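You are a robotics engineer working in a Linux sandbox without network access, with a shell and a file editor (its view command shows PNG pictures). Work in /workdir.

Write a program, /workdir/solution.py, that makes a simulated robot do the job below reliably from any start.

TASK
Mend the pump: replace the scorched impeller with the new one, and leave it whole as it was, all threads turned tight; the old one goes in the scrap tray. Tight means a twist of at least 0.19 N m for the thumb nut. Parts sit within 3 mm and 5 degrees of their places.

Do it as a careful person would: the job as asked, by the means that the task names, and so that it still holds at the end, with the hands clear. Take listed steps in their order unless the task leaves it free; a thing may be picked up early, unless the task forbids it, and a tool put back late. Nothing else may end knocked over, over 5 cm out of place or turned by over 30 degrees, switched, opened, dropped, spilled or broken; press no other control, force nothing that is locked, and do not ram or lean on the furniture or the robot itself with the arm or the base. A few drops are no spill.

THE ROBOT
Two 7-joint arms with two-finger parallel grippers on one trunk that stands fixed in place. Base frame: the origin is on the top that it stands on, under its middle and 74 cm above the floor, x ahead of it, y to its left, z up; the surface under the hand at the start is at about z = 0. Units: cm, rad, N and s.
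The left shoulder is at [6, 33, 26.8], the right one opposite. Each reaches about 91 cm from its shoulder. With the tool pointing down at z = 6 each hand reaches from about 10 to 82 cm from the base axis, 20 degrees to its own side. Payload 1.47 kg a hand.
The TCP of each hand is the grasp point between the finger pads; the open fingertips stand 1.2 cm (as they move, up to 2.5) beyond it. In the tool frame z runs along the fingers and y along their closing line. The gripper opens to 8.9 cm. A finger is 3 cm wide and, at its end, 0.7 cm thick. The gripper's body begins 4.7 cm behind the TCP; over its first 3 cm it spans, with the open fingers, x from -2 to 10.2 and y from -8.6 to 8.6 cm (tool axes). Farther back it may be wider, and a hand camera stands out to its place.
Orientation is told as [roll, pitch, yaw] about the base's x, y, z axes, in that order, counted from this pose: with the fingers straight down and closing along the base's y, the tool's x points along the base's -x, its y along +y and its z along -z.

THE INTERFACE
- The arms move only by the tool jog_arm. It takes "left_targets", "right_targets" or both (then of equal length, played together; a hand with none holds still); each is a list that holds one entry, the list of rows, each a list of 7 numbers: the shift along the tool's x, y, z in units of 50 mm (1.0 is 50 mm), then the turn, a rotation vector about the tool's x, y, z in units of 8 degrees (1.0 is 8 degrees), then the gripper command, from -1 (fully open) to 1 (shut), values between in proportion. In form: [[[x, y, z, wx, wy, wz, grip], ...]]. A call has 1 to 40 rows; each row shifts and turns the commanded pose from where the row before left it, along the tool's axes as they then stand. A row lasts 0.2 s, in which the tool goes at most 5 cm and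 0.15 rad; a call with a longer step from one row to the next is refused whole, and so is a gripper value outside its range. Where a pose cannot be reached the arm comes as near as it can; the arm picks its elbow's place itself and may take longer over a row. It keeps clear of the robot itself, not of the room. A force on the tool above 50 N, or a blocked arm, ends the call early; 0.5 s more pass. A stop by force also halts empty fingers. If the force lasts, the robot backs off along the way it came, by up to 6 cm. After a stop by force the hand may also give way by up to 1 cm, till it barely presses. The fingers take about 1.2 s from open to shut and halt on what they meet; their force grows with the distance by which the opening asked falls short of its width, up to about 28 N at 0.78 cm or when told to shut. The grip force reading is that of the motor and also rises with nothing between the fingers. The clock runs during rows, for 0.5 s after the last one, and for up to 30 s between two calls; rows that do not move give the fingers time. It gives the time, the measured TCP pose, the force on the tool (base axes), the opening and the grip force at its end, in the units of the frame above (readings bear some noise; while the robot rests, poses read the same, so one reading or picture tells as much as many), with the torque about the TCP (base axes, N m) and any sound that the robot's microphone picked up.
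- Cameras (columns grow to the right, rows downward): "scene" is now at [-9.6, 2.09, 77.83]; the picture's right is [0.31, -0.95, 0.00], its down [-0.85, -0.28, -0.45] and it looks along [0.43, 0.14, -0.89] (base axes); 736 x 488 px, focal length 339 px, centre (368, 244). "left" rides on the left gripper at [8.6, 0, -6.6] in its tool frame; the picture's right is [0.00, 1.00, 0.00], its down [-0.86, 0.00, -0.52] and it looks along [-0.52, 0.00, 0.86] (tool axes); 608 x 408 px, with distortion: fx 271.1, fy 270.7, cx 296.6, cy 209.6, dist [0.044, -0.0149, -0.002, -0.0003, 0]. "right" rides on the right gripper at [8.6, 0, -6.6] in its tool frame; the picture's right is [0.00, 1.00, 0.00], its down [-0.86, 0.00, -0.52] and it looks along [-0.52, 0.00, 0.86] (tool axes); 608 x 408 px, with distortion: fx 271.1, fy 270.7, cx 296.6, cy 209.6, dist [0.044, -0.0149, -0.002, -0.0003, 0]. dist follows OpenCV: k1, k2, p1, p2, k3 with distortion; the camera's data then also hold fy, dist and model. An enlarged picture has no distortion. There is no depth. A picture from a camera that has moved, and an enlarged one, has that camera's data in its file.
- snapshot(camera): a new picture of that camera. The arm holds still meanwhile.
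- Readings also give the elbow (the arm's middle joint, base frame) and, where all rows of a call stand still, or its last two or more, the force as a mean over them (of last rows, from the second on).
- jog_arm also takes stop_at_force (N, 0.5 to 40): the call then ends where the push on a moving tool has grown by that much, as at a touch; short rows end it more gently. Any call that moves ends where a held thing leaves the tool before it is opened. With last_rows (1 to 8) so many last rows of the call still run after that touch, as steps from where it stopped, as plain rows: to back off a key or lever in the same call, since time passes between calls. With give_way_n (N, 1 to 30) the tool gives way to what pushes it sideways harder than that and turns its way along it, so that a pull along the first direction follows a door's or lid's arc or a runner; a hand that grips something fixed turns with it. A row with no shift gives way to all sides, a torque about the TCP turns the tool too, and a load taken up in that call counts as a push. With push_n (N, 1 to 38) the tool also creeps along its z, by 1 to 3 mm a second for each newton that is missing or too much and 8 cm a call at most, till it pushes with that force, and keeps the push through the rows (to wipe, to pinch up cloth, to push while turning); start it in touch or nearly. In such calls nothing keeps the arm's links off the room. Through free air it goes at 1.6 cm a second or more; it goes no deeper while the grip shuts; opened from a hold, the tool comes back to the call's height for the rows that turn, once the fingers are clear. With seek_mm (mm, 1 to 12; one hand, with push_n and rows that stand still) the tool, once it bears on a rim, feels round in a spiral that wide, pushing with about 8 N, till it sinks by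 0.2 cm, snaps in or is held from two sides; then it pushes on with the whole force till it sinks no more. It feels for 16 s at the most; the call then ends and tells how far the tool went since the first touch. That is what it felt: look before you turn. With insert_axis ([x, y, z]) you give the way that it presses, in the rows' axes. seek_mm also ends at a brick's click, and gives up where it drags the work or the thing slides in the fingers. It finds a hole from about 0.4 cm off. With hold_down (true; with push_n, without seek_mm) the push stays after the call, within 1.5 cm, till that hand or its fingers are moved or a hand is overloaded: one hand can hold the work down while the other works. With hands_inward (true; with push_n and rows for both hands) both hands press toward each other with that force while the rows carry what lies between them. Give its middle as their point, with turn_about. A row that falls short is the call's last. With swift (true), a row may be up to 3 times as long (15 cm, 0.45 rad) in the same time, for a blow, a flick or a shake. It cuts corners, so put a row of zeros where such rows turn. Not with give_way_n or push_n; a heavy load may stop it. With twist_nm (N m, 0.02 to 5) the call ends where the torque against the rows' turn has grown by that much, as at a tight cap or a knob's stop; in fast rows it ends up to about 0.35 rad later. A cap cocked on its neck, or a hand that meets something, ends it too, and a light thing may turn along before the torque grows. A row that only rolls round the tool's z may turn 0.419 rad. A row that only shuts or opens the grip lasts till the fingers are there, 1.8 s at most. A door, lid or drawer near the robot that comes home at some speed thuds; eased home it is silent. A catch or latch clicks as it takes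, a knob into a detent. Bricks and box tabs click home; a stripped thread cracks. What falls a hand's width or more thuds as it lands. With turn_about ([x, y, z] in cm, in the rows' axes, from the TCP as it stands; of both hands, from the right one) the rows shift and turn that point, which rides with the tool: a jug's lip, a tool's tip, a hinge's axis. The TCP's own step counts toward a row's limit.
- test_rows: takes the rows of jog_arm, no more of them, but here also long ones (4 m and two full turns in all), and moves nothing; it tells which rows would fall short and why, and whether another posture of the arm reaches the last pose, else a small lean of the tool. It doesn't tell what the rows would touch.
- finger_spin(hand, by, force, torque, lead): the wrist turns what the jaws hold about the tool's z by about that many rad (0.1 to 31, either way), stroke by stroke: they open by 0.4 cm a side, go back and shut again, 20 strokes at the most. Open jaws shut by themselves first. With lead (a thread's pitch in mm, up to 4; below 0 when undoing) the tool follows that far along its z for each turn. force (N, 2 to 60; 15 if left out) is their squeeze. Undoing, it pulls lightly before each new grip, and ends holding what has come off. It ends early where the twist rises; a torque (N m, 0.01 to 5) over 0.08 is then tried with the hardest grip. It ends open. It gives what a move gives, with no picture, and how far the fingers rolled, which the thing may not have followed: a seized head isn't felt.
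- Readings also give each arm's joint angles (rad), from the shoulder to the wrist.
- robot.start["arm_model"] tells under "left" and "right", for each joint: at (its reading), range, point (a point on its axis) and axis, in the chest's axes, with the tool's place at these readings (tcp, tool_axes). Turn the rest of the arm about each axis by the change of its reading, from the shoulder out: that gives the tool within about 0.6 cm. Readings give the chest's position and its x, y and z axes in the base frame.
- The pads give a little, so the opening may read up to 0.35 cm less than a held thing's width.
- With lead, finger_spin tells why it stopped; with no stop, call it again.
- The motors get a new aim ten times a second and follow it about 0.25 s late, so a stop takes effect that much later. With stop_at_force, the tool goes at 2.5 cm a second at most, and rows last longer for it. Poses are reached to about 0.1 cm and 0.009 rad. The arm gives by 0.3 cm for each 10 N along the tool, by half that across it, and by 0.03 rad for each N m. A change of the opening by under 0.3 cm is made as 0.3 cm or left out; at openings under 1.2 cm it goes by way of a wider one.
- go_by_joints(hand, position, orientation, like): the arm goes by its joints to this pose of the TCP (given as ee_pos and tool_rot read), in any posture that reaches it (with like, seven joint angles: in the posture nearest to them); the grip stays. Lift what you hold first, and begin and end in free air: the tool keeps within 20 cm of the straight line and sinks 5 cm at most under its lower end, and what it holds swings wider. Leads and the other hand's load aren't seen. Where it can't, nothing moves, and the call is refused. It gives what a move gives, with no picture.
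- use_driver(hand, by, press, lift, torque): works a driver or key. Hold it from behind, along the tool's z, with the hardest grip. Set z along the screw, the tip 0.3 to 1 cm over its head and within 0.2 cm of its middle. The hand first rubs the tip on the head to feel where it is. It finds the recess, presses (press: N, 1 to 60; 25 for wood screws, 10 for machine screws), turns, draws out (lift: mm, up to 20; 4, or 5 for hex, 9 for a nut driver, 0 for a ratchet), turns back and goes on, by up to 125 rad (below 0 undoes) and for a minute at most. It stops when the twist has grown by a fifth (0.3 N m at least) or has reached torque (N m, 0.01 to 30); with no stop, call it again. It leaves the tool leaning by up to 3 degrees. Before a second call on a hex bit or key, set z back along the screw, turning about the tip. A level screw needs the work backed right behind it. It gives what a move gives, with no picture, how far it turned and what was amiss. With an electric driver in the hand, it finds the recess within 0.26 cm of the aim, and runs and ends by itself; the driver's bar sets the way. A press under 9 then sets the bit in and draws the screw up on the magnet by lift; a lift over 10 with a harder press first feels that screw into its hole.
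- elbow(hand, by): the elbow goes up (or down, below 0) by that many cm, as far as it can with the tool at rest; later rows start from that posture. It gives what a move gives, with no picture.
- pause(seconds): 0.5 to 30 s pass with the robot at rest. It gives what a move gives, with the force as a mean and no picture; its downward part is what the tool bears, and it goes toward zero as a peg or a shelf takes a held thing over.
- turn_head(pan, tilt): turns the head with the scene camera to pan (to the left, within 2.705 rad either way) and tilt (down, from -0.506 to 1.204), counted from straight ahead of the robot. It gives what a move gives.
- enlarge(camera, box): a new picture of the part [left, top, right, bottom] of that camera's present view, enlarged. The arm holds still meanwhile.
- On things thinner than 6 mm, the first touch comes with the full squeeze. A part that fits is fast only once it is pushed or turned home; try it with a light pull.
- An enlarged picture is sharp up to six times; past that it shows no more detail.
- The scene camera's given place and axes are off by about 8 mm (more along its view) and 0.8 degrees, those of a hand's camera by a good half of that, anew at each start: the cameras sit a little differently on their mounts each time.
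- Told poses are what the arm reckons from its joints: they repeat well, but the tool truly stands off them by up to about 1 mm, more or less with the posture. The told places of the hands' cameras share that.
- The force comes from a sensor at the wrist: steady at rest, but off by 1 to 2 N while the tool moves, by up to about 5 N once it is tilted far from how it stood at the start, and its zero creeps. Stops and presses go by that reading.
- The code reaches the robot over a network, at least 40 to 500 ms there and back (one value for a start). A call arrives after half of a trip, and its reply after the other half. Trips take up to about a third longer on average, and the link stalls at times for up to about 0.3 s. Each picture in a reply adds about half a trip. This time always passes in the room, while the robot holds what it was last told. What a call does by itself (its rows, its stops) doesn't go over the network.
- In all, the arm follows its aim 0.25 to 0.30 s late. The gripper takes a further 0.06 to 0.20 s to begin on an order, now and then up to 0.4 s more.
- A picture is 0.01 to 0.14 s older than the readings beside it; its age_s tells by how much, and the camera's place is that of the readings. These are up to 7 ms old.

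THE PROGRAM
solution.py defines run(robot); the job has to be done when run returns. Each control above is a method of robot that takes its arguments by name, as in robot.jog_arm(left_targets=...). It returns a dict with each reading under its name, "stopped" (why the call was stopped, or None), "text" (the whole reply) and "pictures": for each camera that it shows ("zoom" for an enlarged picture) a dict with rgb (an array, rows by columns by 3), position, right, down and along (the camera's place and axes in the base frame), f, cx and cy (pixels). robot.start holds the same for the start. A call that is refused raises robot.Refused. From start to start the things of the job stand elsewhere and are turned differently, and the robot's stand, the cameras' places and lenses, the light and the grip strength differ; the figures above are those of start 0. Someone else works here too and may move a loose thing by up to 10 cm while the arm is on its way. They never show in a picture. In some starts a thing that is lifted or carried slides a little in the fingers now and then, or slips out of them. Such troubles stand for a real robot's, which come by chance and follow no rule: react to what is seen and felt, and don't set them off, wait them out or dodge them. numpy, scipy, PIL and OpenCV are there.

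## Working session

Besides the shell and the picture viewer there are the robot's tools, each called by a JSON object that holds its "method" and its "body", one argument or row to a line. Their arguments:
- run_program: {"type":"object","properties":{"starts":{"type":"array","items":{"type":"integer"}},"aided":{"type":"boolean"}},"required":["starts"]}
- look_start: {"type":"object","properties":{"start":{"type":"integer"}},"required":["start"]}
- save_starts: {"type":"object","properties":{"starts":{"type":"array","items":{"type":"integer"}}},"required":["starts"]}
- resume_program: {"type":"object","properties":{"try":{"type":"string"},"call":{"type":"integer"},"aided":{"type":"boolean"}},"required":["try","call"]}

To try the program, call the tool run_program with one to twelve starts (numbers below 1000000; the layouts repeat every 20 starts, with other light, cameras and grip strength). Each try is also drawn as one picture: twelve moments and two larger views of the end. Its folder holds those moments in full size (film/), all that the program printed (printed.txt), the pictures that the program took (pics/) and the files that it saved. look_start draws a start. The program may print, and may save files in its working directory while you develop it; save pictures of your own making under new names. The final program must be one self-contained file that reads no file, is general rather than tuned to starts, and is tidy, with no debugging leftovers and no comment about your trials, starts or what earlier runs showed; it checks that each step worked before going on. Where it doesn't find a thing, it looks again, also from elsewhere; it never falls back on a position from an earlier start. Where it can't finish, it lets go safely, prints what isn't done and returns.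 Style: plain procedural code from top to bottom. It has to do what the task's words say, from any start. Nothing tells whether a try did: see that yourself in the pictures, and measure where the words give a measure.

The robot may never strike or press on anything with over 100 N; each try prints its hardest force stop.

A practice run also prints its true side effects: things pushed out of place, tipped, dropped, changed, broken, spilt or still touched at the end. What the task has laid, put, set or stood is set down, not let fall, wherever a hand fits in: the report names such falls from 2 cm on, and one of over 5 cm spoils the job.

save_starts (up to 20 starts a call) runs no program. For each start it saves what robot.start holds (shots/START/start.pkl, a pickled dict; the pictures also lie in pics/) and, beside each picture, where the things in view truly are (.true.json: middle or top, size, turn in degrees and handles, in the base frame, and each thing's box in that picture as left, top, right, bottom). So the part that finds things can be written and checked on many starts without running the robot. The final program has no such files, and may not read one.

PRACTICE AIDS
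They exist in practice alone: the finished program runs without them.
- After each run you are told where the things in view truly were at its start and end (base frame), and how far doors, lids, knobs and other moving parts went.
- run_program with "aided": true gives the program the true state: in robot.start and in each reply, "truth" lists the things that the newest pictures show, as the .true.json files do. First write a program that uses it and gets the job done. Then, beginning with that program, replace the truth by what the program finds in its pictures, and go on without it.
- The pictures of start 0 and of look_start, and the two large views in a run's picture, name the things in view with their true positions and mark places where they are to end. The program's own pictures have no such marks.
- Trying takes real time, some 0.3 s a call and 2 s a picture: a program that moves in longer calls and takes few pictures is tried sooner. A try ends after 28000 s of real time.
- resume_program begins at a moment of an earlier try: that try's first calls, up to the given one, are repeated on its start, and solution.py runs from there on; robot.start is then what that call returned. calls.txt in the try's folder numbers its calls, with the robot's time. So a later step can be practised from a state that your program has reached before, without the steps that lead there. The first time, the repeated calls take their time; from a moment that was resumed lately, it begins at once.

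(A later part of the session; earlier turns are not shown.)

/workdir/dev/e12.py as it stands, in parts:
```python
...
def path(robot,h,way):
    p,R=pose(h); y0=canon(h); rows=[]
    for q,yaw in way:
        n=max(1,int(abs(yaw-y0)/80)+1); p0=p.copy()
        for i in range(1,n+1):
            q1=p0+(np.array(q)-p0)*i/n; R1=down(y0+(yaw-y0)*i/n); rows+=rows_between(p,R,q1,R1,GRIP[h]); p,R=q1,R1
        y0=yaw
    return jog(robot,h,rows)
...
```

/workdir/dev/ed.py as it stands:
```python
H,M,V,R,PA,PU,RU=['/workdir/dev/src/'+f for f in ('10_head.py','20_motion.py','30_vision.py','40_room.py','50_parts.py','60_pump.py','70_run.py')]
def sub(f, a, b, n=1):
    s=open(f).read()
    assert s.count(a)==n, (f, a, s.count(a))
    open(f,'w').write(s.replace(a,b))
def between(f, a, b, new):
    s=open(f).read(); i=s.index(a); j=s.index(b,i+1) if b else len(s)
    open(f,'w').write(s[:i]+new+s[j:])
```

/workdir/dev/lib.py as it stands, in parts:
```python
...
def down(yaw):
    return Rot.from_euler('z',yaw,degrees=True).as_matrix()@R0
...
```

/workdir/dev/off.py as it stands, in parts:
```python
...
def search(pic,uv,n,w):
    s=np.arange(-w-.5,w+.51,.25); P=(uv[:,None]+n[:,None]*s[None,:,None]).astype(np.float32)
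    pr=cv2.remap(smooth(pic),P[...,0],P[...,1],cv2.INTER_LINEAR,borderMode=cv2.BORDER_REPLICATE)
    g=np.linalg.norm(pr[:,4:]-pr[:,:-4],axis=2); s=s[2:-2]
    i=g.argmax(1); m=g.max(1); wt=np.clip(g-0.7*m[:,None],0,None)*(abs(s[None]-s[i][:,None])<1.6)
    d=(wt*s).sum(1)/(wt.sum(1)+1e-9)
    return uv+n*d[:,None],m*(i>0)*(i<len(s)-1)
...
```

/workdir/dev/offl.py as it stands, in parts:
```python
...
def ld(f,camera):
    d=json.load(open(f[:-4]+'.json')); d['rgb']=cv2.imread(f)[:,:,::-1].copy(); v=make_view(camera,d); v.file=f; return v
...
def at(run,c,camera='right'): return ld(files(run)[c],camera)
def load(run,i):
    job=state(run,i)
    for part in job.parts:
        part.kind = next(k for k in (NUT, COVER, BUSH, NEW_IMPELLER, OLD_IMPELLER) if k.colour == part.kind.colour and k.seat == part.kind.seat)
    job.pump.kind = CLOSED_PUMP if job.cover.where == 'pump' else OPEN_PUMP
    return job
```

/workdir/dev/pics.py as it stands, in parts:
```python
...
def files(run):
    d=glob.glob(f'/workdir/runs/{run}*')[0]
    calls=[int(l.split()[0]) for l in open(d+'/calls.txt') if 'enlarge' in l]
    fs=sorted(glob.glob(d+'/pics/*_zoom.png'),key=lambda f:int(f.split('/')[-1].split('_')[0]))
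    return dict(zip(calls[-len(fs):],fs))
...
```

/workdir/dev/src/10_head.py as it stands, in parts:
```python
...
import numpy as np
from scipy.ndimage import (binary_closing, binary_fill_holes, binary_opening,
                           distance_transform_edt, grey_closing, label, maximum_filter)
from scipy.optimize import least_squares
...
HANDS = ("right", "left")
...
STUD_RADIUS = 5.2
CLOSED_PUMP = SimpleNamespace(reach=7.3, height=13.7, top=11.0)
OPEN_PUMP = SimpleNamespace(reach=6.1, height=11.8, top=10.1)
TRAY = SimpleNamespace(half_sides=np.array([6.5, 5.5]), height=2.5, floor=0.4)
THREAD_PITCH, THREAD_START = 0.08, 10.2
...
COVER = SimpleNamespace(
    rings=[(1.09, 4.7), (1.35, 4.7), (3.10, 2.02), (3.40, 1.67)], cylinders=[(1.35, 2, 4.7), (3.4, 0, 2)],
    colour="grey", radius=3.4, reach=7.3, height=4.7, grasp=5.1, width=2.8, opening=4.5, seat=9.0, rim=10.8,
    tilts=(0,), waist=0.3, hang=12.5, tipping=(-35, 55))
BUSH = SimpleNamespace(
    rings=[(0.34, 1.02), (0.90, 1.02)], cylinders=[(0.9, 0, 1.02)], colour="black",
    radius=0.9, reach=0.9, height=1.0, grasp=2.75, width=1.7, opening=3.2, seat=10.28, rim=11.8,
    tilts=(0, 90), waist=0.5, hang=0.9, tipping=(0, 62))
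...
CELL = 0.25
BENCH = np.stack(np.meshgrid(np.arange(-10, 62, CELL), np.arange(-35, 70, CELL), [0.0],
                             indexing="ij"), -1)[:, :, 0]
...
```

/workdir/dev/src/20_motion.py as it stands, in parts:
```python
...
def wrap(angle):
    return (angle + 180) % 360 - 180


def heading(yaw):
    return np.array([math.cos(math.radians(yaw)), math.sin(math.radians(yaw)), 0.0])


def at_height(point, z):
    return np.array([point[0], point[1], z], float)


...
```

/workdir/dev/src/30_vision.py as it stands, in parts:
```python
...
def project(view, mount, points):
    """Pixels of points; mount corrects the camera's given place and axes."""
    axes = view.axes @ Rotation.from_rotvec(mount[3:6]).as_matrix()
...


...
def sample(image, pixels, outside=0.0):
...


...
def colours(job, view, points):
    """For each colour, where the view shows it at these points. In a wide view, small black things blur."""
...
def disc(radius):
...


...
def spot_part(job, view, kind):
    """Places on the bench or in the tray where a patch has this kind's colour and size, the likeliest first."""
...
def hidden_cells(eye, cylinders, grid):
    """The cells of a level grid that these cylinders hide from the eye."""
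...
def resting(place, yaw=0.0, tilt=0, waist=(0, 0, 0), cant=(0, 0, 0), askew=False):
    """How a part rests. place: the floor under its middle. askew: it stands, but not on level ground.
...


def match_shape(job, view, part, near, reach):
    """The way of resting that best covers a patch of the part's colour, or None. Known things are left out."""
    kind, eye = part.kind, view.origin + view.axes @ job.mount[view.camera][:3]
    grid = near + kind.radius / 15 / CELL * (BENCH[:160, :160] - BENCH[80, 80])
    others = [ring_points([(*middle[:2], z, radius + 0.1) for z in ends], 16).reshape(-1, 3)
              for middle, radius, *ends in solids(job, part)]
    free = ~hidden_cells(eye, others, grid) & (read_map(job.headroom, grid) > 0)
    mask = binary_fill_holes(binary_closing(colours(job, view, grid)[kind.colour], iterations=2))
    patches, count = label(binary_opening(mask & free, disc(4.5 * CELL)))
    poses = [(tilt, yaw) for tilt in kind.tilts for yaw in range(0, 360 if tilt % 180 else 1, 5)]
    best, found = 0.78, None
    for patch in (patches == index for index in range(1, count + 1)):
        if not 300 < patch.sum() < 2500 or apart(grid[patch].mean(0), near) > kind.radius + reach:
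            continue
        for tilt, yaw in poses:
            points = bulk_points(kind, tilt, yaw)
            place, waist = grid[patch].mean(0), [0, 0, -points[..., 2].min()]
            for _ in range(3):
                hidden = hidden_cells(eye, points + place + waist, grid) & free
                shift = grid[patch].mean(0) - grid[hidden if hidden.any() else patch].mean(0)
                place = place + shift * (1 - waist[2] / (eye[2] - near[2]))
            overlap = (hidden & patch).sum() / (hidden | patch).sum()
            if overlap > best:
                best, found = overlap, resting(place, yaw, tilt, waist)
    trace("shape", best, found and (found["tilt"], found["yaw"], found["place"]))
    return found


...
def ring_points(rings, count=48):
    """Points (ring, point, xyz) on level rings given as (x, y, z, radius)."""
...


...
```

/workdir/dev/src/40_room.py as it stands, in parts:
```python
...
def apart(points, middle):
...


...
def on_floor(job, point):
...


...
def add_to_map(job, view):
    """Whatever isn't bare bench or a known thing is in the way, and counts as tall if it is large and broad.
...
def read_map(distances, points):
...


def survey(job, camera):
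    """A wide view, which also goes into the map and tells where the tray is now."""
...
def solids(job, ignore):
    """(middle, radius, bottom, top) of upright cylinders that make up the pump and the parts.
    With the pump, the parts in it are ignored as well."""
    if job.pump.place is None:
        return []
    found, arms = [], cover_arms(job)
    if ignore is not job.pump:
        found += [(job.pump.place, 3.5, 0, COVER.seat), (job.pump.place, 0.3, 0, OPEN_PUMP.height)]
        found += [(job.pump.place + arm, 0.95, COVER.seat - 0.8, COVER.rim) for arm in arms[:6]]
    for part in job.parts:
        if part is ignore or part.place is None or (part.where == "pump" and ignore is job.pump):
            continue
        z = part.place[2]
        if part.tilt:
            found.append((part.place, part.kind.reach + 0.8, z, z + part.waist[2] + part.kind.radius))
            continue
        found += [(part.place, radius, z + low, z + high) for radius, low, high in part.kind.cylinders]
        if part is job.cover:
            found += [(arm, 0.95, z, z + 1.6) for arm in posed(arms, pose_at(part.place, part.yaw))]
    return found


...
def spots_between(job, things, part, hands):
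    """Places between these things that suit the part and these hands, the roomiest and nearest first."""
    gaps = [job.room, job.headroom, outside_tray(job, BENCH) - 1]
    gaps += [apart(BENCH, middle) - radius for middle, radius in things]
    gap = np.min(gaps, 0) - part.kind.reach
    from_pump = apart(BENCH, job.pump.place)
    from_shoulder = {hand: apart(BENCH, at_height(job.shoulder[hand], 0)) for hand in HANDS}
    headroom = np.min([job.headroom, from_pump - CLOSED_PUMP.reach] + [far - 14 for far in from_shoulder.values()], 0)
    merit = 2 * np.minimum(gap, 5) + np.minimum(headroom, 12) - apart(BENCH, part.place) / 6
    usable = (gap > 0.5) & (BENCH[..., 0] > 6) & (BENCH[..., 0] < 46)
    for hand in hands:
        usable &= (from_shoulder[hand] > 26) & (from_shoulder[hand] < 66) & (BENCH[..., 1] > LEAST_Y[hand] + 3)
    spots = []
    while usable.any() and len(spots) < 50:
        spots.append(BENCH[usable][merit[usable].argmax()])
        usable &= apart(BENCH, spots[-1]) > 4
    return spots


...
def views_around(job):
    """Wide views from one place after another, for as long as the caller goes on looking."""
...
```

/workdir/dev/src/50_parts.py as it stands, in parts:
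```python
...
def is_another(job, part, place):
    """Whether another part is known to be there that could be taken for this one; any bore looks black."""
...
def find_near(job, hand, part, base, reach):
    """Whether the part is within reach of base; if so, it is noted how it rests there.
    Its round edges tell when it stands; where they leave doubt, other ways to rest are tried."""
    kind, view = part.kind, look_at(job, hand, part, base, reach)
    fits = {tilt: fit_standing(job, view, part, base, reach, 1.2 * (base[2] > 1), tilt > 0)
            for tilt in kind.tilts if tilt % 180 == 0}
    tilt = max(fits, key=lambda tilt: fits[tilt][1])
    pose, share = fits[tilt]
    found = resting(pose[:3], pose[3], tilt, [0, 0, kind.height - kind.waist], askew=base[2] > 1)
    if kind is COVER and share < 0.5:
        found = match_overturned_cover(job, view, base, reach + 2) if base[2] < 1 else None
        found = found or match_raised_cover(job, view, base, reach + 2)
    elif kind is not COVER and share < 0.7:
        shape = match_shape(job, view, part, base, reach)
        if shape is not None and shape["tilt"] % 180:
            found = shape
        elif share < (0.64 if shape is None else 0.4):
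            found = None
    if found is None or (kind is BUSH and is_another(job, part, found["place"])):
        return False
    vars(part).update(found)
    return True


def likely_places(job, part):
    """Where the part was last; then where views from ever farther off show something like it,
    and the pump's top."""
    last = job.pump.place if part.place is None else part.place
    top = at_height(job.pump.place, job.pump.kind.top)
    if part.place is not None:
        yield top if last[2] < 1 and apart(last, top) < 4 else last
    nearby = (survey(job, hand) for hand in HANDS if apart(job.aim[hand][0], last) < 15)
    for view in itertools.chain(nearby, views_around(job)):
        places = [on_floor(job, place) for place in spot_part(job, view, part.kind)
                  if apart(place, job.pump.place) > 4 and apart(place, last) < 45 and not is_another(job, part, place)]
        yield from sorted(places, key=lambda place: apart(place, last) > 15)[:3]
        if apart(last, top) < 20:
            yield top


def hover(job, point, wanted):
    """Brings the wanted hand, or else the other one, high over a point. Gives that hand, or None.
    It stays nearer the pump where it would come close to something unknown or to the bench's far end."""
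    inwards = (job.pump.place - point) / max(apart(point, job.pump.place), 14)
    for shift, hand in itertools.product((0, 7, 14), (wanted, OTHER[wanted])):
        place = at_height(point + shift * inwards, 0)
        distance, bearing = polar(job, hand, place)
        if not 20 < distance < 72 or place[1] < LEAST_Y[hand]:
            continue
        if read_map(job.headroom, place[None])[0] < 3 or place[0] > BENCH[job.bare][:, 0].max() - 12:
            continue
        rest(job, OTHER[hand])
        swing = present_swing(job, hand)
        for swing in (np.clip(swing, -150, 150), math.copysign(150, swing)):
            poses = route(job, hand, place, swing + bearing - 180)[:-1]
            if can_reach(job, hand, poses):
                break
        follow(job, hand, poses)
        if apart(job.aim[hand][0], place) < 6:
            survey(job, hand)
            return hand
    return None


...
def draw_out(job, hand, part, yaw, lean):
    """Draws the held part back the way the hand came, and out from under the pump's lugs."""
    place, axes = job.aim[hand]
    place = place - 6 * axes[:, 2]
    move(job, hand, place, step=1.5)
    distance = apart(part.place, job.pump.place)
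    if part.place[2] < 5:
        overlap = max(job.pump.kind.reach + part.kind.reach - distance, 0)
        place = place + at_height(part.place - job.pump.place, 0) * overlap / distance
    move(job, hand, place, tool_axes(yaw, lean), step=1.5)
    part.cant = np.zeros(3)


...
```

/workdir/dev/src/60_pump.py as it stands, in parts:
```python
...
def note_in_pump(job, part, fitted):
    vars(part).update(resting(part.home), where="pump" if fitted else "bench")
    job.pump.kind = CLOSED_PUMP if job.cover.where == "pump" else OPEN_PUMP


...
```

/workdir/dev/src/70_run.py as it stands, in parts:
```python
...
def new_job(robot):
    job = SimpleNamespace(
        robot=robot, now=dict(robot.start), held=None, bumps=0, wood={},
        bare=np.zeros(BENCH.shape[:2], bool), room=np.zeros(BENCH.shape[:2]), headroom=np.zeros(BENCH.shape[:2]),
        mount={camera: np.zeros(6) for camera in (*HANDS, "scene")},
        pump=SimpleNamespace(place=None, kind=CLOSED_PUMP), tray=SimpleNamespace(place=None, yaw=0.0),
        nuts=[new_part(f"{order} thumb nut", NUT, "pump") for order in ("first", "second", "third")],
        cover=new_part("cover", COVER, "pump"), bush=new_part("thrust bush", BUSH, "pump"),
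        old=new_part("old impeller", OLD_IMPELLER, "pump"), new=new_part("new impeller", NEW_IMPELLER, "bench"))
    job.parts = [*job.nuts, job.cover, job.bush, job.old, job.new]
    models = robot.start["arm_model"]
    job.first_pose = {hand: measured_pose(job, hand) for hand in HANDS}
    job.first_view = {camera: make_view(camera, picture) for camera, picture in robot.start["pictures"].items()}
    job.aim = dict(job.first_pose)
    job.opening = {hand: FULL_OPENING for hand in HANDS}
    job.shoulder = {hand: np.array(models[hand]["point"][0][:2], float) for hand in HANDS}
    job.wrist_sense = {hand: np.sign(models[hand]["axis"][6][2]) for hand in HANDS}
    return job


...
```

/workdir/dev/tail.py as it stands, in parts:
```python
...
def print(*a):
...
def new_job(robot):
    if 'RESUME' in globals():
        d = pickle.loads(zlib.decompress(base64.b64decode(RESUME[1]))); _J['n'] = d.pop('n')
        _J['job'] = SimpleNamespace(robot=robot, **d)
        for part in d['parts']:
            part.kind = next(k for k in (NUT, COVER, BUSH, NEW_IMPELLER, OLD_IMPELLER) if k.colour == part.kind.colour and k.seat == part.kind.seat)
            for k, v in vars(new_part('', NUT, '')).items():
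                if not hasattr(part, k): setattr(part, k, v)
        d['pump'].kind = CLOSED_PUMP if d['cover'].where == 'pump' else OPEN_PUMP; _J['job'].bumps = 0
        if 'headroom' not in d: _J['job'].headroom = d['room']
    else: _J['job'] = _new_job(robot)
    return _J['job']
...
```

```bash
cd /workdir/dev; cat > /tmp/t.py <<'E'
exec(open('/workdir/dev/offl.py').read())
import os,re
def show(job,view,part,near):
    kind, eye = part.kind, view.origin + view.axes @ job.mount[view.camera][:3]
    grid = near + kind.radius / 15 / CELL * (BENCH[:160, :160] - BENCH[80, 80])
    others = [ring_points([(*middle[:2], z, radius + 0.1) for z in ends], 16).reshape(-1, 3) for middle, radius, *ends in solids(job, part)]
    free = ~hidden_cells(eye, others, grid) & (read_map(job.headroom, grid) > 0)
    mask=colours(job, view, grid)[kind.colour]
    im=sample(view.rgb,project(view,job.mount[view.camera],grid)).astype(np.uint8)
    m=im.copy(); m[mask]=(0,255,0); m[~free]//=3
    return cv2.resize(np.hstack([im[30:130,30:130],m[30:130,30:130]]),(440,220),interpolation=0)
ims=[]
for run,c in [('043_start409',432),('043_start409',400),('046_start612',511),('046_start612',592),('046_start616',322),('046_start616',354),('046_start618',312),('046_start614',486),('046_start614',672)]:
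    d='/workdir/runs/'+run; sts=[load(run,os.path.basename(f)[5:-4]) for f in glob.glob(d+'/state*.pkl')]
    job=max((j for j in sts if j.n<c),key=lambda j:j.n)
    l=[l for l in open(d+'/log.txt') if l.startswith(f'[{c} ') and 'shape' in l][0]
    p=np.array(re.search(r'array\(\[(.*?)\]',l)[1].split(','),float); print(run,c,p)
    ims.append(show(job,at(run,c),job.bush if '614' in run else job.old,p))
cv2.imwrite('/tmp/a.png',np.vstack([np.hstack(ims[i:i+3]) for i in (0,3,6)])[:,:,::-1])
E
python /tmp/t.py
```

```text
043_start409 432 [ 41.71 -18.6    0.  ]
043_start409 400 [ 23.1  -32.21   0.  ]
046_start612 511 [8.01 2.44 0.  ]
046_start612 592 [7.29 1.27 0.  ]
046_start616 322 [29.95  9.14 10.1 ]
046_start616 354 [20.61 13.96  0.  ]
046_start618 312 [ 6.98 24.99  0.  ]
046_start614 486 [28.12  7.03 10.1 ]
046_start614 672 [28.19  7.04 10.1 ]
```

View /tmp/a.png

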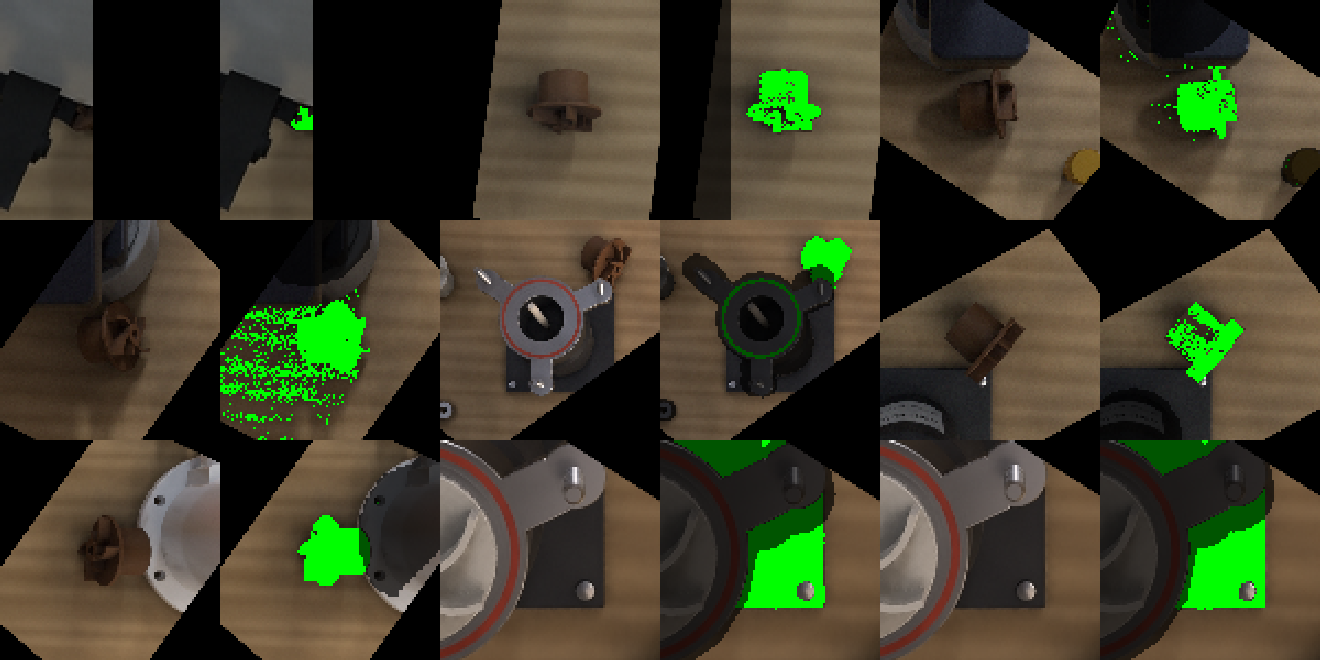

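```bash
cd /workdir/runs; grep -H "FOUND" 0[34]*/log.txt | sed -E 's/log.txt.//; s/ +/ /g; s/thumb //; s/\[ /[/g' | awk '{n=NF; z=$(n-1); gsub(/\]/,"",z); if (z=="") z=$(n-2); if (z+0>0.3) print}' | cut -c1-110; grep -h FOUND 0[34]*/log.txt | wc -l
```

```text
035_start201/[156 242s] FOUND second nut bench [33.23 -5.92 1.25] True
037_start201/[154 242s] FOUND second nut bench [35.64 3.08 1.22] 90
037_start314/[361 596s] FOUND first nut bench [45.13 -5.86 0.7 ] 180
038_start400/[226 399s] FOUND second nut bench [30.36 32.64 0.4 ] 0
038_start401/[324 481s] FOUND new impeller bench [10.48 3.01 1.05] 180
038_start401/[506 725s] FOUND first nut bench [22.65 -9.09 0.7 ] 180
038_start401/[530 754s] FOUND first nut bench [20.39 2.68 1.22] 90
038_start402/[88 144s] FOUND first nut bench [34.77 -7.17 1.22] 90
038_start402/[333 573s] FOUND new impeller bench [10.57 -19.81 1.05] 180
038_start402/[813 1324s] FOUND third nut bench [29.15 -19.58 0.7 ] 180
038_start405/[157 231s] FOUND second nut pump [20.6 18.77 9.6 ] 0
038_start406/[45 60s] FOUND first nut pump [21.3 7.66 9.6 ] 0
038_start407/[286 480s] FOUND new impeller bench [30.98 -0.3 1.05] 180
038_start407/[347 586s] FOUND new impeller bench [41.74 2.94 1.05] 180
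038_start408/[133 229s] FOUND second nut pump [20.48 8.8 9.6 ] 0
038_start408/[191 323s] FOUND third nut pump [28.67 13.04 9.6 ] 0
038_start409/[66 102s] FOUND first nut pump [26.24 12.67 9.6 ] 0
038_start409/[160 273s] FOUND second nut pump [25.45 3.71 9.6 ] 0
038_start409/[382 588s] FOUND old impeller bench [30.61 33.98 2.42] 73
038_start409/[423 686s] FOUND old impeller bench [34.6 37.64 0.4 ] 0
038_start410/[222 397s] FOUND third nut bench [31.17 -14.7 1.22] 90
038_start411/[222 362s] FOUND third nut bench [35.08 -8.95 0.7 ] 180
038_start411/[377 620s] FOUND old impeller bench [40.68 34.12 1.05] 180
038_start411/[491 849s] FOUND new impeller bench [39.74 7.34 1.05] 180
038_start411/[550 952s] FOUND new impeller bench [30.08 -25.13 2.42] 73
038_start411/[735 1213s] FOUND first nut bench [19.48 18.24 1.22] 90
039_start304/[290 508s] FOUND old impeller pump [23.58 22.97 6.55] 0
039_start509/[440 856s] FOUND cover bench [28.69 8.33 8.72] 0
039_start513/[230 382s] FOUND cover pump [18.53 8.05 9. ] 0
040_start401/[351 580s] FOUND cover bench [25.45 6.04 9.56] 0
040_start403/[276 529s] FOUND thrust bush pump [28.52 8.07 10.28] 0
040_start404/[138 208s] FOUND first nut pump [21.22 27.8 9.6 ] 0
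040_start405/[68 87s] FOUND first nut pump [21.39 27.74 9.6 ] 0
040_start405/[213 284s] FOUND second nut pump [20.6 18.77 9.6 ] 0
040_start405/[226 303s] FOUND second nut pump [20.6 18.77 9.6 ] 0
040_start406/[46 60s] FOUND first nut pump [21.28 7.63 9.6 ] 0
040_start408/[134 228s] FOUND second nut pump [20.49 8.81 9.6 ] 0
040_start408/[193 320s] FOUND third nut pump [28.68 13.05 9.6 ] 0
040_start409/[67 100s] FOUND first nut pump [26.23 12.68 9.6 ] 0
043_start400/[176 264s] FOUND second nut pump [15.56 -1.22 9.6 ] 0
043_start404/[140 209s] FOUND first nut pump [21.22 27.79 9.6 ] 0
043_start406/[48 62s] FOUND first nut pump [21.28 7.65 9.6 ] 0
043_start406/[354 628s] FOUND thrust bush bench [20.61 19.56 0.4 ] 0
043_start406/[414 713s] FOUND old impeller pump [23.48 2.94 6.55] 0
043_start408/[336 562s] FOUND old impeller bench [27.79 26.43 0.4 ] 0
043_start408/[365 610s] FOUND old impeller bench [31.75 31.1 0.4 ] 73
043_start409/[69 102s] FOUND first nut pump [26.24 12.67 9.6 ] 0
043_start409/[324 541s] FOUND old impeller pump [28.45 7.97 6.55] 0
044_start600/[290 437s] FOUND old impeller pump [18.51 2.95 6.55] 0
044_start600/[304 453s] FOUND old impeller pump [18.51 2.95 6.55] 0
046_start614/[486 647s] FOUND thrust bush bench [28.12 7.03 10.1 ] 90
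046_start615/[421 845s] FOUND old impeller bench [23.16 40.74 0.4 ] 0
046_start618/[258 402s] FOUND thrust bush pump [28.45 18.02 10.28] 0
046_start620/[482 730s] FOUND new impeller bench [16.84 2.82 11.89] 0
214
```

```bash
cd /workdir/dev; cat > /tmp/e.py <<'E'
from ed import *
sub(V,'''    patches, count = label(binary_opening(mask & free, disc(4.5 * CELL)))
''','''    mask = binary_opening(mask & free, iterations=2)
    cores, count = label(binary_opening(mask, disc(4.5 * CELL)))
''')
sub(V,'(patches == index for index in range(1, count + 1)):\n        if not 300','(binary_dilation(cores == index, iterations=6, mask=mask) for index in range(1, count + 1)):\n        if not 300')
sub(H,'''from scipy.ndimage import (binary_closing, binary_fill_holes, binary_opening,
''','''from scipy.ndimage import (binary_closing, binary_dilation, binary_fill_holes, binary_opening,
''')
sub(H,'''CLOSED_PUMP = SimpleNamespace(reach=7.3, height=13.7, top=11.0)
OPEN_PUMP = SimpleNamespace(reach=6.1, height=11.8, top=10.1)
''','''PUMP = SimpleNamespace(reach=7.3, radius=3.5, rim=10.1, shaft=11.8)
PLATE = SimpleNamespace(half_side=4.6, height=0.5, turn_from_outlet=62.5)
''')
sub(R,'''        found += [(job.pump.place, 3.5, 0, COVER.seat), (job.pump.place, 0.3, 0, OPEN_PUMP.height)]
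''','''        yaw = math.degrees(math.atan2(arms[-1, 1], arms[-1, 0])) + PLATE.turn_from_outlet
        found += [(job.pump.place + 4.4 * heading(yaw + turn), 1.5, 0, PLATE.height) for turn in (45, 135, 225, 315)]
        found += [(job.pump.place, radius, 0, top)
                  for radius, top in ((PLATE.half_side, PLATE.height), (PUMP.radius, COVER.seat), (0.3, PUMP.shaft))]
''')
sub(R,'from_pump - CLOSED_PUMP.reach','from_pump - PUMP.reach')
between(PA,'def likely_places','def hover','''def likely_places(job, part):
    """Where the part was last; then where views from ever farther off show something like it.
    The cover may also have come to rest on the pump."""
    last = job.pump.place if part.place is None else part.place
    on_pump = [at_height(job.pump.place, PUMP.rim)] * (part is job.cover)
    if part.place is not None:
        yield on_pump[0] if on_pump and last[2] < 1 and apart(last, job.pump.place) < 4 else last
    nearby = (survey(job, hand) for hand in HANDS if apart(job.aim[hand][0], last) < 15)
    for view in itertools.chain(nearby, views_around(job)):
        places = [on_floor(job, place) for place in spot_part(job, view, part.kind)
                  if apart(place, job.pump.place) > 4 and apart(place, last) < 45 and not is_another(job, part, place)]
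        yield from sorted(places, key=lambda place: apart(place, last) > 15)[:3]
        yield from on_pump * int(apart(last, job.pump.place) < 20)


''')
sub(PA,'''        if shape is not None and shape["tilt"] % 180:
            found = shape
        elif share < (0.64 if shape is None else 0.4):
            found = None
''','''        if shape is not None and shape["tilt"] % 180:
            found = shape
        elif shape is not None and share < 0.4 and kind.radius > 2:
            found = resting(shape["place"], 0, 180, [0, 0, kind.height - kind.waist])
        elif share < (0.64 if shape is None else 0.4):
            found = None
''')
sub(PA,'''    Its round edges tell when it stands; where they leave doubt, other ways to rest are tried."""''','''    Its round edges tell when it stands; where they leave doubt, other ways to rest are tried.
    An impeller that fits none of them well is handled as if it lay upside down."""''')
sub(PA,'job.pump.kind.reach + part.kind.reach - distance','PUMP.reach + part.kind.reach - distance')
sub(PU,'''    job.pump.kind = CLOSED_PUMP if job.cover.where == "pump" else OPEN_PUMP
    locate''','''    locate''')
sub(PU,'''    job.pump.kind = CLOSED_PUMP if job.cover.where == "pump" else OPEN_PUMP
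''','')
sub(PU,'CLOSED_PUMP.reach','PUMP.reach')
sub(RU,'kind=CLOSED_PUMP','kind=PUMP')
sub('/workdir/dev/tail.py',"d['pump'].kind = CLOSED_PUMP if d['cover'].where == 'pump' else OPEN_PUMP;","d['pump'].kind = PUMP;")
sub('/workdir/dev/offl.py',"CLOSED_PUMP if job.cover.where == 'pump' else OPEN_PUMP","PUMP")
E
PYTHONPATH=. python /tmp/e.py; grep -n "_PUMP\|pump.kind" src/*.py
cat > /tmp/t.py <<'E'
exec(open('/workdir/dev/offl.py').read())
import os,re
job=load('046_start620','slip459'); job.held=None; job.new.where='bench'; job.new.place=np.array([32,10.5,0.])
v=at('046_start620',470); add_to_map(job,at('046_start620',469))
match_shape(job,v,job.new,np.array([35.3,24.7,0]),2.5)
f=sorted(glob.glob('/workdir/runs/046_start613/stateslip*'))[-1]; job=load('046_start613',os.path.basename(f)[5:-4]); job.held=None
for c in (468,483,554):
    match_shape(job,at('046_start613',c,'right'),job.new,np.array([23.5,-27.4,0]),2.5)
OUT=[]
def trace(*a): OUT.append(a)
rows=[]
for d in sorted(glob.glob('/workdir/runs/04[346]*')):
    run=d.split('/')[-1]; F=files(run); sts=[load(run,os.path.basename(f)[5:-4]) for f in glob.glob(d+'/state*.pkl')]
    L=open(d+'/log.txt').read().split('\n')
    for i,l in enumerate(L):
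        m=re.match(r'\[(\d+) \d+s\] shape (\S+) \((\d+), (\d+), array\(\[(.*?)\]',l)
        if not m or int(m[1]) not in F: continue
        c=int(m[1]); job=max((j for j in sts if j.n<c),key=lambda j:j.n)
        part=next(p for p in job.parts if 'sight '+p.name in L[i-1]); p=np.array(m[5].split(','),float)
        v=ld(F[c],'right')
        if p[2]>1 or ('left' in job.wood and part is job.old): continue
        OUT.clear(); match_shape(job,v,part,p,2.5); b,f=OUT[0][1:]
        same=f is not None and f[0]==int(m[3]) and (abs(wrap(f[1]-int(m[4])))<=10 or part.kind is BUSH) and apart(f[2],p)<0.3
        rows.append((float(m[2]),b,same))
        if not same: print(run[-3:],c,part.name,m[2],m[3],m[4],'->',round(b,2),f and f[:2])
rows=np.array(rows); print(len(rows),rows.mean(0))
E
python /tmp/t.py
```

```text
shape 0.8379578246392897 (180, 0, array([35.91, 24.84,  0.  ]))
shape 0.8605539637058262 (180, 0, array([ 23.44, -27.58,   0.  ]))
shape 0.863147605083089 (73, 305, array([ 23.29, -26.38,   0.  ]))
shape 0.8630541871921182 (73, 280, array([ 23.52, -26.36,   0.  ]))
400 91 first thumb nut 0.93 180 0 -> 0.94 (0, 0)
403 595 thrust bush 0.78 90 80 -> 0.78 None
410 558 thrust bush 0.86 90 10 -> 0.78 None
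411 242 third thumb nut 0.95 0 0 -> 0.93 (180, 0)
612 592 old impeller 0.87 180 0 -> 0.78 None
612 600 old impeller 0.88 73 280 -> 0.78 None
612 604 old impeller 0.84 73 275 -> 0.78 None
616 354 old impeller 0.95 73 230 -> 0.93 (73, 230)
618 312 old impeller 0.84 180 0 -> 0.86 (73, 310)
618 317 old impeller 0.84 180 0 -> 0.85 (73, 315)
618 335 old impeller 0.84 180 0 -> 0.88 (73, 90)
618 371 old impeller 0.8 180 0 -> 0.8 (180, 0)
618 450 new impeller 0.8 73 40 -> 0.78 None
618 454 new impeller 0.8 73 40 -> 0.78 None
620 141 first thumb nut 0.93 180 0 -> 0.93 (0, 0)
204 [0.91 0.91 0.93]
```

```bash
cd /workdir; wc -l dev/src/*.py; cat dev/src/10_head.py dev/src/20_motion.py
```

```text
   79 dev/src/10_head.py
  200 dev/src/20_motion.py
  352 dev/src/30_vision.py
  219 dev/src/40_room.py
  288 dev/src/50_parts.py
  408 dev/src/60_pump.py
   87 dev/src/70_run.py
 1633 total
"""Replaces the pump's scorched impeller with the new one. Units: cm, degrees, N and N m."""
import contextlib
import functools
import itertools
import math
from types import SimpleNamespace

import cv2
import numpy as np
from scipy.ndimage import (binary_closing, binary_dilation, binary_fill_holes, binary_opening,
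                           distance_transform_edt, grey_closing, label, maximum_filter)
from scipy.optimize import least_squares
from scipy.spatial.transform import Rotation

HANDS = ("right", "left")
OTHER = {"right": "left", "left": "right"}
FINGERS_DOWN = np.diag([-1.0, 1.0, -1.0])
FULL_OPENING = 8.9
TRAVEL_HEIGHT, TALLEST_THING, LOW_THING = 23.0, 27.5, 4.0
MAX_SWING = 160
LEANS = (0, 12, -12, 24, -24, 36, 48)
# Each arm's rest as place, yaw and joint angles. LEAST_Y keeps the left hand off the resting right arm.
REST = {"left": ([-48.0, 35.0, 42.0], -100.0, [-3.0, 0.33, 0.0, 1.07, 0.0, 1.75, -1.75]),
        "right": ([42.0, -33.0, 38.0], -90.0, [0.0, -0.35, 0.0, 2.0, 0.0, 1.45, -1.57])}
LEAST_Y = {"left": -8.0, "right": -math.inf}
LOOKOUTS = [("right", [26.0, -8.0, 33.0]), ("right", [24.0, 16.0, 33.0]),
            ("left", [28.0, 46.0, 36.0]), ("left", [32.0, 26.0, 36.0])]

STUD_RADIUS = 5.2
PUMP = SimpleNamespace(reach=7.3, radius=3.5, rim=10.1, shaft=11.8)
PLATE = SimpleNamespace(half_side=4.6, height=0.5, turn_from_outlet=62.5)
TRAY = SimpleNamespace(half_sides=np.array([6.5, 5.5]), height=2.5, floor=0.4)
THREAD_PITCH, THREAD_START = 0.08, 10.2
SNUG, TIGHT_ENOUGH, TIGHT = 0.12, 0.23, 0.28

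# Heights count from a part's underside. rings: (radius, height) of its round edges seen from above.
# cylinders: (radius, from, to) of its bulk. grasp: the TCP's height to hold it. seat, rim: its
# underside's height in the pump, and where it would land if it missed its shaft or studs.
# tilts: how it can come to rest. waist: where it is gripped when it has fallen over. hang: how far it
# then reaches under the grip. tipping: the hand's leans to take it then, and to set it down upright.
NUT = SimpleNamespace(
    rings=[(1.17, 3.3)], cylinders=[(0.7, 0, 1.9), (1.22, 1.9, 3.3)], colour="gold",
    radius=1.25, reach=1.25, height=3.3, grasp=4.6, width=2.5, opening=3.7, seat=9.6, rim=10.8,
    tilts=(0, 90, 180), waist=2.6, hang=3.0, tipping=(-20, 62))
COVER = SimpleNamespace(
    rings=[(1.09, 4.7), (1.35, 4.7), (3.10, 2.02), (3.40, 1.67)], cylinders=[(1.35, 2, 4.7), (3.4, 0, 2)],
    colour="grey", radius=3.4, reach=7.3, height=4.7, grasp=5.1, width=2.8, opening=4.5, seat=9.0, rim=10.8,
    tilts=(0,), waist=0.3, hang=12.5, tipping=(-35, 55))
BUSH = SimpleNamespace(
    rings=[(0.34, 1.02), (0.90, 1.02)], cylinders=[(0.9, 0, 1.02)], colour="black",
    radius=0.9, reach=0.9, height=1.0, grasp=2.75, width=1.7, opening=3.2, seat=10.28, rim=11.8,
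    tilts=(0, 90), waist=0.5, hang=0.9, tipping=(0, 62))
NEW_IMPELLER = SimpleNamespace(
    rings=[(0.34, 3.72), (0.78, 3.72), (2.48, 2.8)], cylinders=[(1.7, 0, 2.5), (2.48, 2.5, 3.5)], colour="grey",
    radius=2.5, reach=2.5, height=3.7, grasp=4.8, width=4.9, opening=6.2, seat=6.55, rim=11.8,
    tilts=(0, 73, 180), waist=2.65, hang=3.4, tipping=(0, 62))
OLD_IMPELLER = SimpleNamespace(**{**vars(NEW_IMPELLER), "colour": "brown", "grasp": 4.87})
BORE = (0.34, 0, 1.0)

# The radii of the round edges on the cover's underside, and that side's tilt and height when it lies overturned.
COVER_RIM, COVER_EAR = (3.42, 2.8), (0.93, 0.38)
COVER_OVERTURNED = [(124, 3.8), (138, 4.4), (152, 4.8), (179, 4.7)]

# Shifts along the tool's x and y at which a part that has landed on its shaft or stud is tried again.
FEEL_AROUND = [(0, 0), (0.25, 0), (-0.25, 0), (0, 0.25), (0, -0.25)]

CELL = 0.25
BENCH = np.stack(np.meshgrid(np.arange(-10, 62, CELL), np.arange(-35, 70, CELL), [0.0],
                             indexing="ij"), -1)[:, :, 0]


class Unfinished(Exception):
    """A step could not be done."""


class Slipped(Exception):
    """The held part has left the fingers."""


# ---------------------------------------------------------------- moving the arms

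def call(job, control, **arguments):
    reply = getattr(job.robot, control)(**arguments)
    job.now.update(reply)
    return reply


def wrap(angle):
    return (angle + 180) % 360 - 180


def heading(yaw):
    return np.array([math.cos(math.radians(yaw)), math.sin(math.radians(yaw)), 0.0])


def at_height(point, z):
    return np.array([point[0], point[1], z], float)


def tool_axes(yaw, lean=0.0):
    """The hand's camera lies opposite to heading(yaw); a positive lean lifts it."""
    return Rotation.from_euler("yz", [lean, yaw], degrees=True).as_matrix() @ FINGERS_DOWN


def tool_angles(axes):
    """Yaw and lean, read off the closing line so that they hold at any lean."""
    yaw = math.degrees(math.atan2(-axes[0, 1], axes[1, 1]))
    return yaw, math.degrees(math.atan2(-axes[:, 2] @ heading(yaw), -axes[2, 2]))


def measured_pose(job, hand):
    turn = Rotation.from_euler("xyz", job.now[hand + "_tool_rot"]).as_matrix()
    return np.array(job.now[hand + "_ee_pos"], float), turn @ FINGERS_DOWN


def polar(job, hand, point):
    """Distance and bearing of a point from the hand's shoulder."""
    x, y = np.asarray(point)[:2] - job.shoulder[hand]
    return math.hypot(x, y), math.degrees(math.atan2(y, x))


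def swing_at(job, hand, point, yaw):
    """How far the wrist is rolled from the middle of its range at this point and yaw."""
    return wrap(yaw - polar(job, hand, point)[1] + 180)


def present_swing(job, hand):
    place, axes = job.aim[hand]
    swing = swing_at(job, hand, place, tool_angles(axes)[0])
    joint = math.degrees(job.now[hand + "_joint angles"][6]) * job.wrist_sense[hand]
    return joint + wrap(swing - joint)


def grip_command(opening):
    return float(np.clip(1 - 2 * opening / FULL_OPENING, -1, 1))


def rows_through(job, hand, poses, step=4.0, turn=0.14):
    """Rows that lead from the commanded pose through the given poses."""
    place, axes = job.aim[hand]
    grip = grip_command(job.opening[hand])
    rows = []
    for next_place, next_axes in poses:
        shift = next_place - place
        rotation = Rotation.from_matrix(axes.T @ next_axes).as_rotvec()
        count = math.ceil(max(np.linalg.norm(shift) / step, np.linalg.norm(rotation) / turn, 1e-6))
        for _ in range(count):
            row = [*(axes.T @ shift / count / 5), *(np.degrees(rotation) / count / 8), grip]
            rows.append([float(value) for value in row])
            axes = axes @ Rotation.from_rotvec(rotation / count).as_matrix()
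        place = next_place
    return rows


def jog(job, hand, rows, **options):
    """Plays rows and keeps track of the commanded pose. Gives the reason of a stop, or None."""
    for first in range(0, len(rows), 40):
        batch = rows[first:first + 40]
        reply = call(job, "jog_arm", **{hand + "_targets": [batch]}, **options)
        stopped = reply["stopped"]
        place, axes = job.aim[hand]
        for row in batch:
            place = place + axes @ row[:3] * 5
            axes = axes @ Rotation.from_rotvec(np.array(row[3:6]) * 8, degrees=True).as_matrix()
        job.aim[hand] = place, axes
        if not stopped and ("out of reach" in reply["text"] or np.linalg.norm(measured_pose(job, hand)[0] - place) > 0.8):
            stopped = "fell short"
        if stopped:
            job.aim[hand] = measured_pose(job, hand)
        if job.held and job.held[0] == hand and reply[hand + "_width"] < job.held[1].gripped_width - 0.7:
            raise Slipped
        job.bumps += "passed its limit" in (stopped or "")
        if job.bumps > 2:
            job.bumps = 0
            raise Unfinished("the arm keeps running into something")
        if stopped:
            return stopped
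    return None


def still_rows(job, hand, count):
    return [[0, 0, 0, 0, 0, 0, grip_command(job.opening[hand])]] * count


def roll_rows(job, hand, angle):
    """Rows that roll the tool by that many degrees, clockwise as seen from above."""
    count = math.ceil(abs(angle) / 23.5)
    return [[0, 0, 0, 0, 0, angle / count / 8, grip_command(job.opening[hand])] for _ in range(count)]


def set_fingers(job, hand, opening):
    job.opening[hand] = opening
    jog(job, hand, still_rows(job, hand, 1))
    return job.now[hand + "_width"]


def move(job, hand, place, axes=None, step=4.0, **options):
    """Moves in a straight line."""
    start, place = job.aim[hand][0], np.asarray(place, float)
    axes = job.aim[hand][1] if axes is None else axes
    stopped = jog(job, hand, rows_through(job, hand, [(place, axes)], step), **options)
    if stopped and "row's line" in stopped:
        way = (place - start) / np.linalg.norm(place - start)
        job.aim[hand] = start + way * (way @ (job.aim[hand][0] - start)), axes
    return stopped


def under_hand(part):
    return part.kind.hang + 1.5 if part.tilt else part.kind.grasp + 2 * part.askew


def safe_height(job, hand, place, axes, things):
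    """How high over the place the hand has to be for it and what it holds to pass over these solids
    and over whatever else may stand there."""
    points = hand_points(round(job.now[hand + "_width"])) @ axes.T
    if job.held and job.held[0] == hand:
        points = np.concatenate([points, *ring_points([(0, 0, -under_hand(job.held[1]), job.held[1].kind.reach)], 12)])
    points = points + at_height(place, 0)
    tops = np.where(read_map(job.headroom, points) > 1.5, LOW_THING, TALLEST_THING - 1.5)
    for middle, radius, _, top in things:
        tops = np.maximum(tops, top * (apart(points, middle) < radius + 1.5))
    return max(place[2], (tops + 1.5 - points[:, 2]).max())


def route(job, hand, place, yaw, lean=0.0):
    """Poses that lead up, round the shoulder without unwinding the wrist too far, and down. The way bends
    inwards if that keeps it lower. A part is carried no higher than it has to be."""
    (start, axes), things = job.aim[hand], solids(job, job.held and job.held[1])
    ends = np.array([[*polar(job, hand, start), start[2], present_swing(job, hand), tool_angles(axes)[1]],
                     [*polar(job, hand, place), place[2], swing_at(job, hand, place, yaw), lean]])
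    ends[:, 2] = 0 if job.held and job.held[0] == hand else np.maximum(ends[:, 2], TRAVEL_HEIGHT)
    out, round_, up, roll, tip = ends[1] - ends[0]
    arc = abs(math.radians(round_)) * ends[:, 0].max()
    count = math.ceil(max(np.linalg.norm([out, arc, up]) / 3.9, math.hypot(round_ + roll, tip) / 7.9, 1))
    ways = []
    for bend in (0, min(arc / 8, 4), min(arc / 4, 8)):
        stages = np.linspace(*ends, count + 1)
        stages[:, 0] -= np.clip(stages[:, 0] - 28, 0, bend * np.sin(np.linspace(0, np.pi, count + 1)).clip(0))
        poses = [(at_height(job.shoulder[hand], z) + radius * heading(bearing), tool_axes(swing + bearing - 180, tilt))
                 for radius, bearing, z, swing, tilt in stages]
        heights = grey_closing(maximum_filter([safe_height(job, hand, *pose, things) for pose in poses], 3), 3)
        heights[[0, -1]] = np.maximum(heights[[0, -1]], [start[2], place[2]])
        ways.append((heights.mean() + bend / 8, [(at_height(point, z), axes) for (point, axes), z in zip(poses, heights)]))
    return min(ways, key=lambda way: way[0])[1] + [(np.asarray(place, float), tool_axes(yaw, lean))]


def can_reach(job, hand, poses):
    rows = rows_through(job, hand, poses[:-2:len(poses) // 12 + 1] + poses[-2:], step=100, turn=2)
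    return hand + " hand would fall short" not in job.robot.test_rows(**{hand + "_targets": [rows]})


def follow(job, hand, poses, **options):
    return jog(job, hand, rows_through(job, hand, poses), **options)


def rest(job, hand):
    """Moves an arm out of the other's way and into a plain posture; the left one faces away."""
    place, yaw, joints = REST[hand]
    if np.linalg.norm(job.aim[hand][0] - place) > 2:
        follow(job, hand, route(job, hand, place, yaw))
        with contextlib.suppress(job.robot.Refused):
            call(job, "go_by_joints", hand=hand, position=place, orientation=[0, 0, math.radians(yaw)], like=joints)
        job.aim[hand] = measured_pose(job, hand)


def get_to(job, hand, place, yaw, lean=0.0):
    """Whether the hand got to that pose; close to something tall, it feels its way down. An arm that
    keeps falling short sets out again from its rest, unless it would carry a part off the bench."""
    guard = {"stop_at_force": 6} if safe_height(job, hand, place, tool_axes(yaw, lean), []) > place[2] + 2 else {}
    for attempt in range(3):
        if attempt == 2 and (hand == "right" or job.held is None):
            rest(job, hand)
        poses = route(job, hand, place, yaw, lean)
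        stopped = follow(job, hand, poses[:-1]) or follow(job, hand, poses[-1:], **guard)
        if stopped != "fell short":
            break
    return not stopped
```

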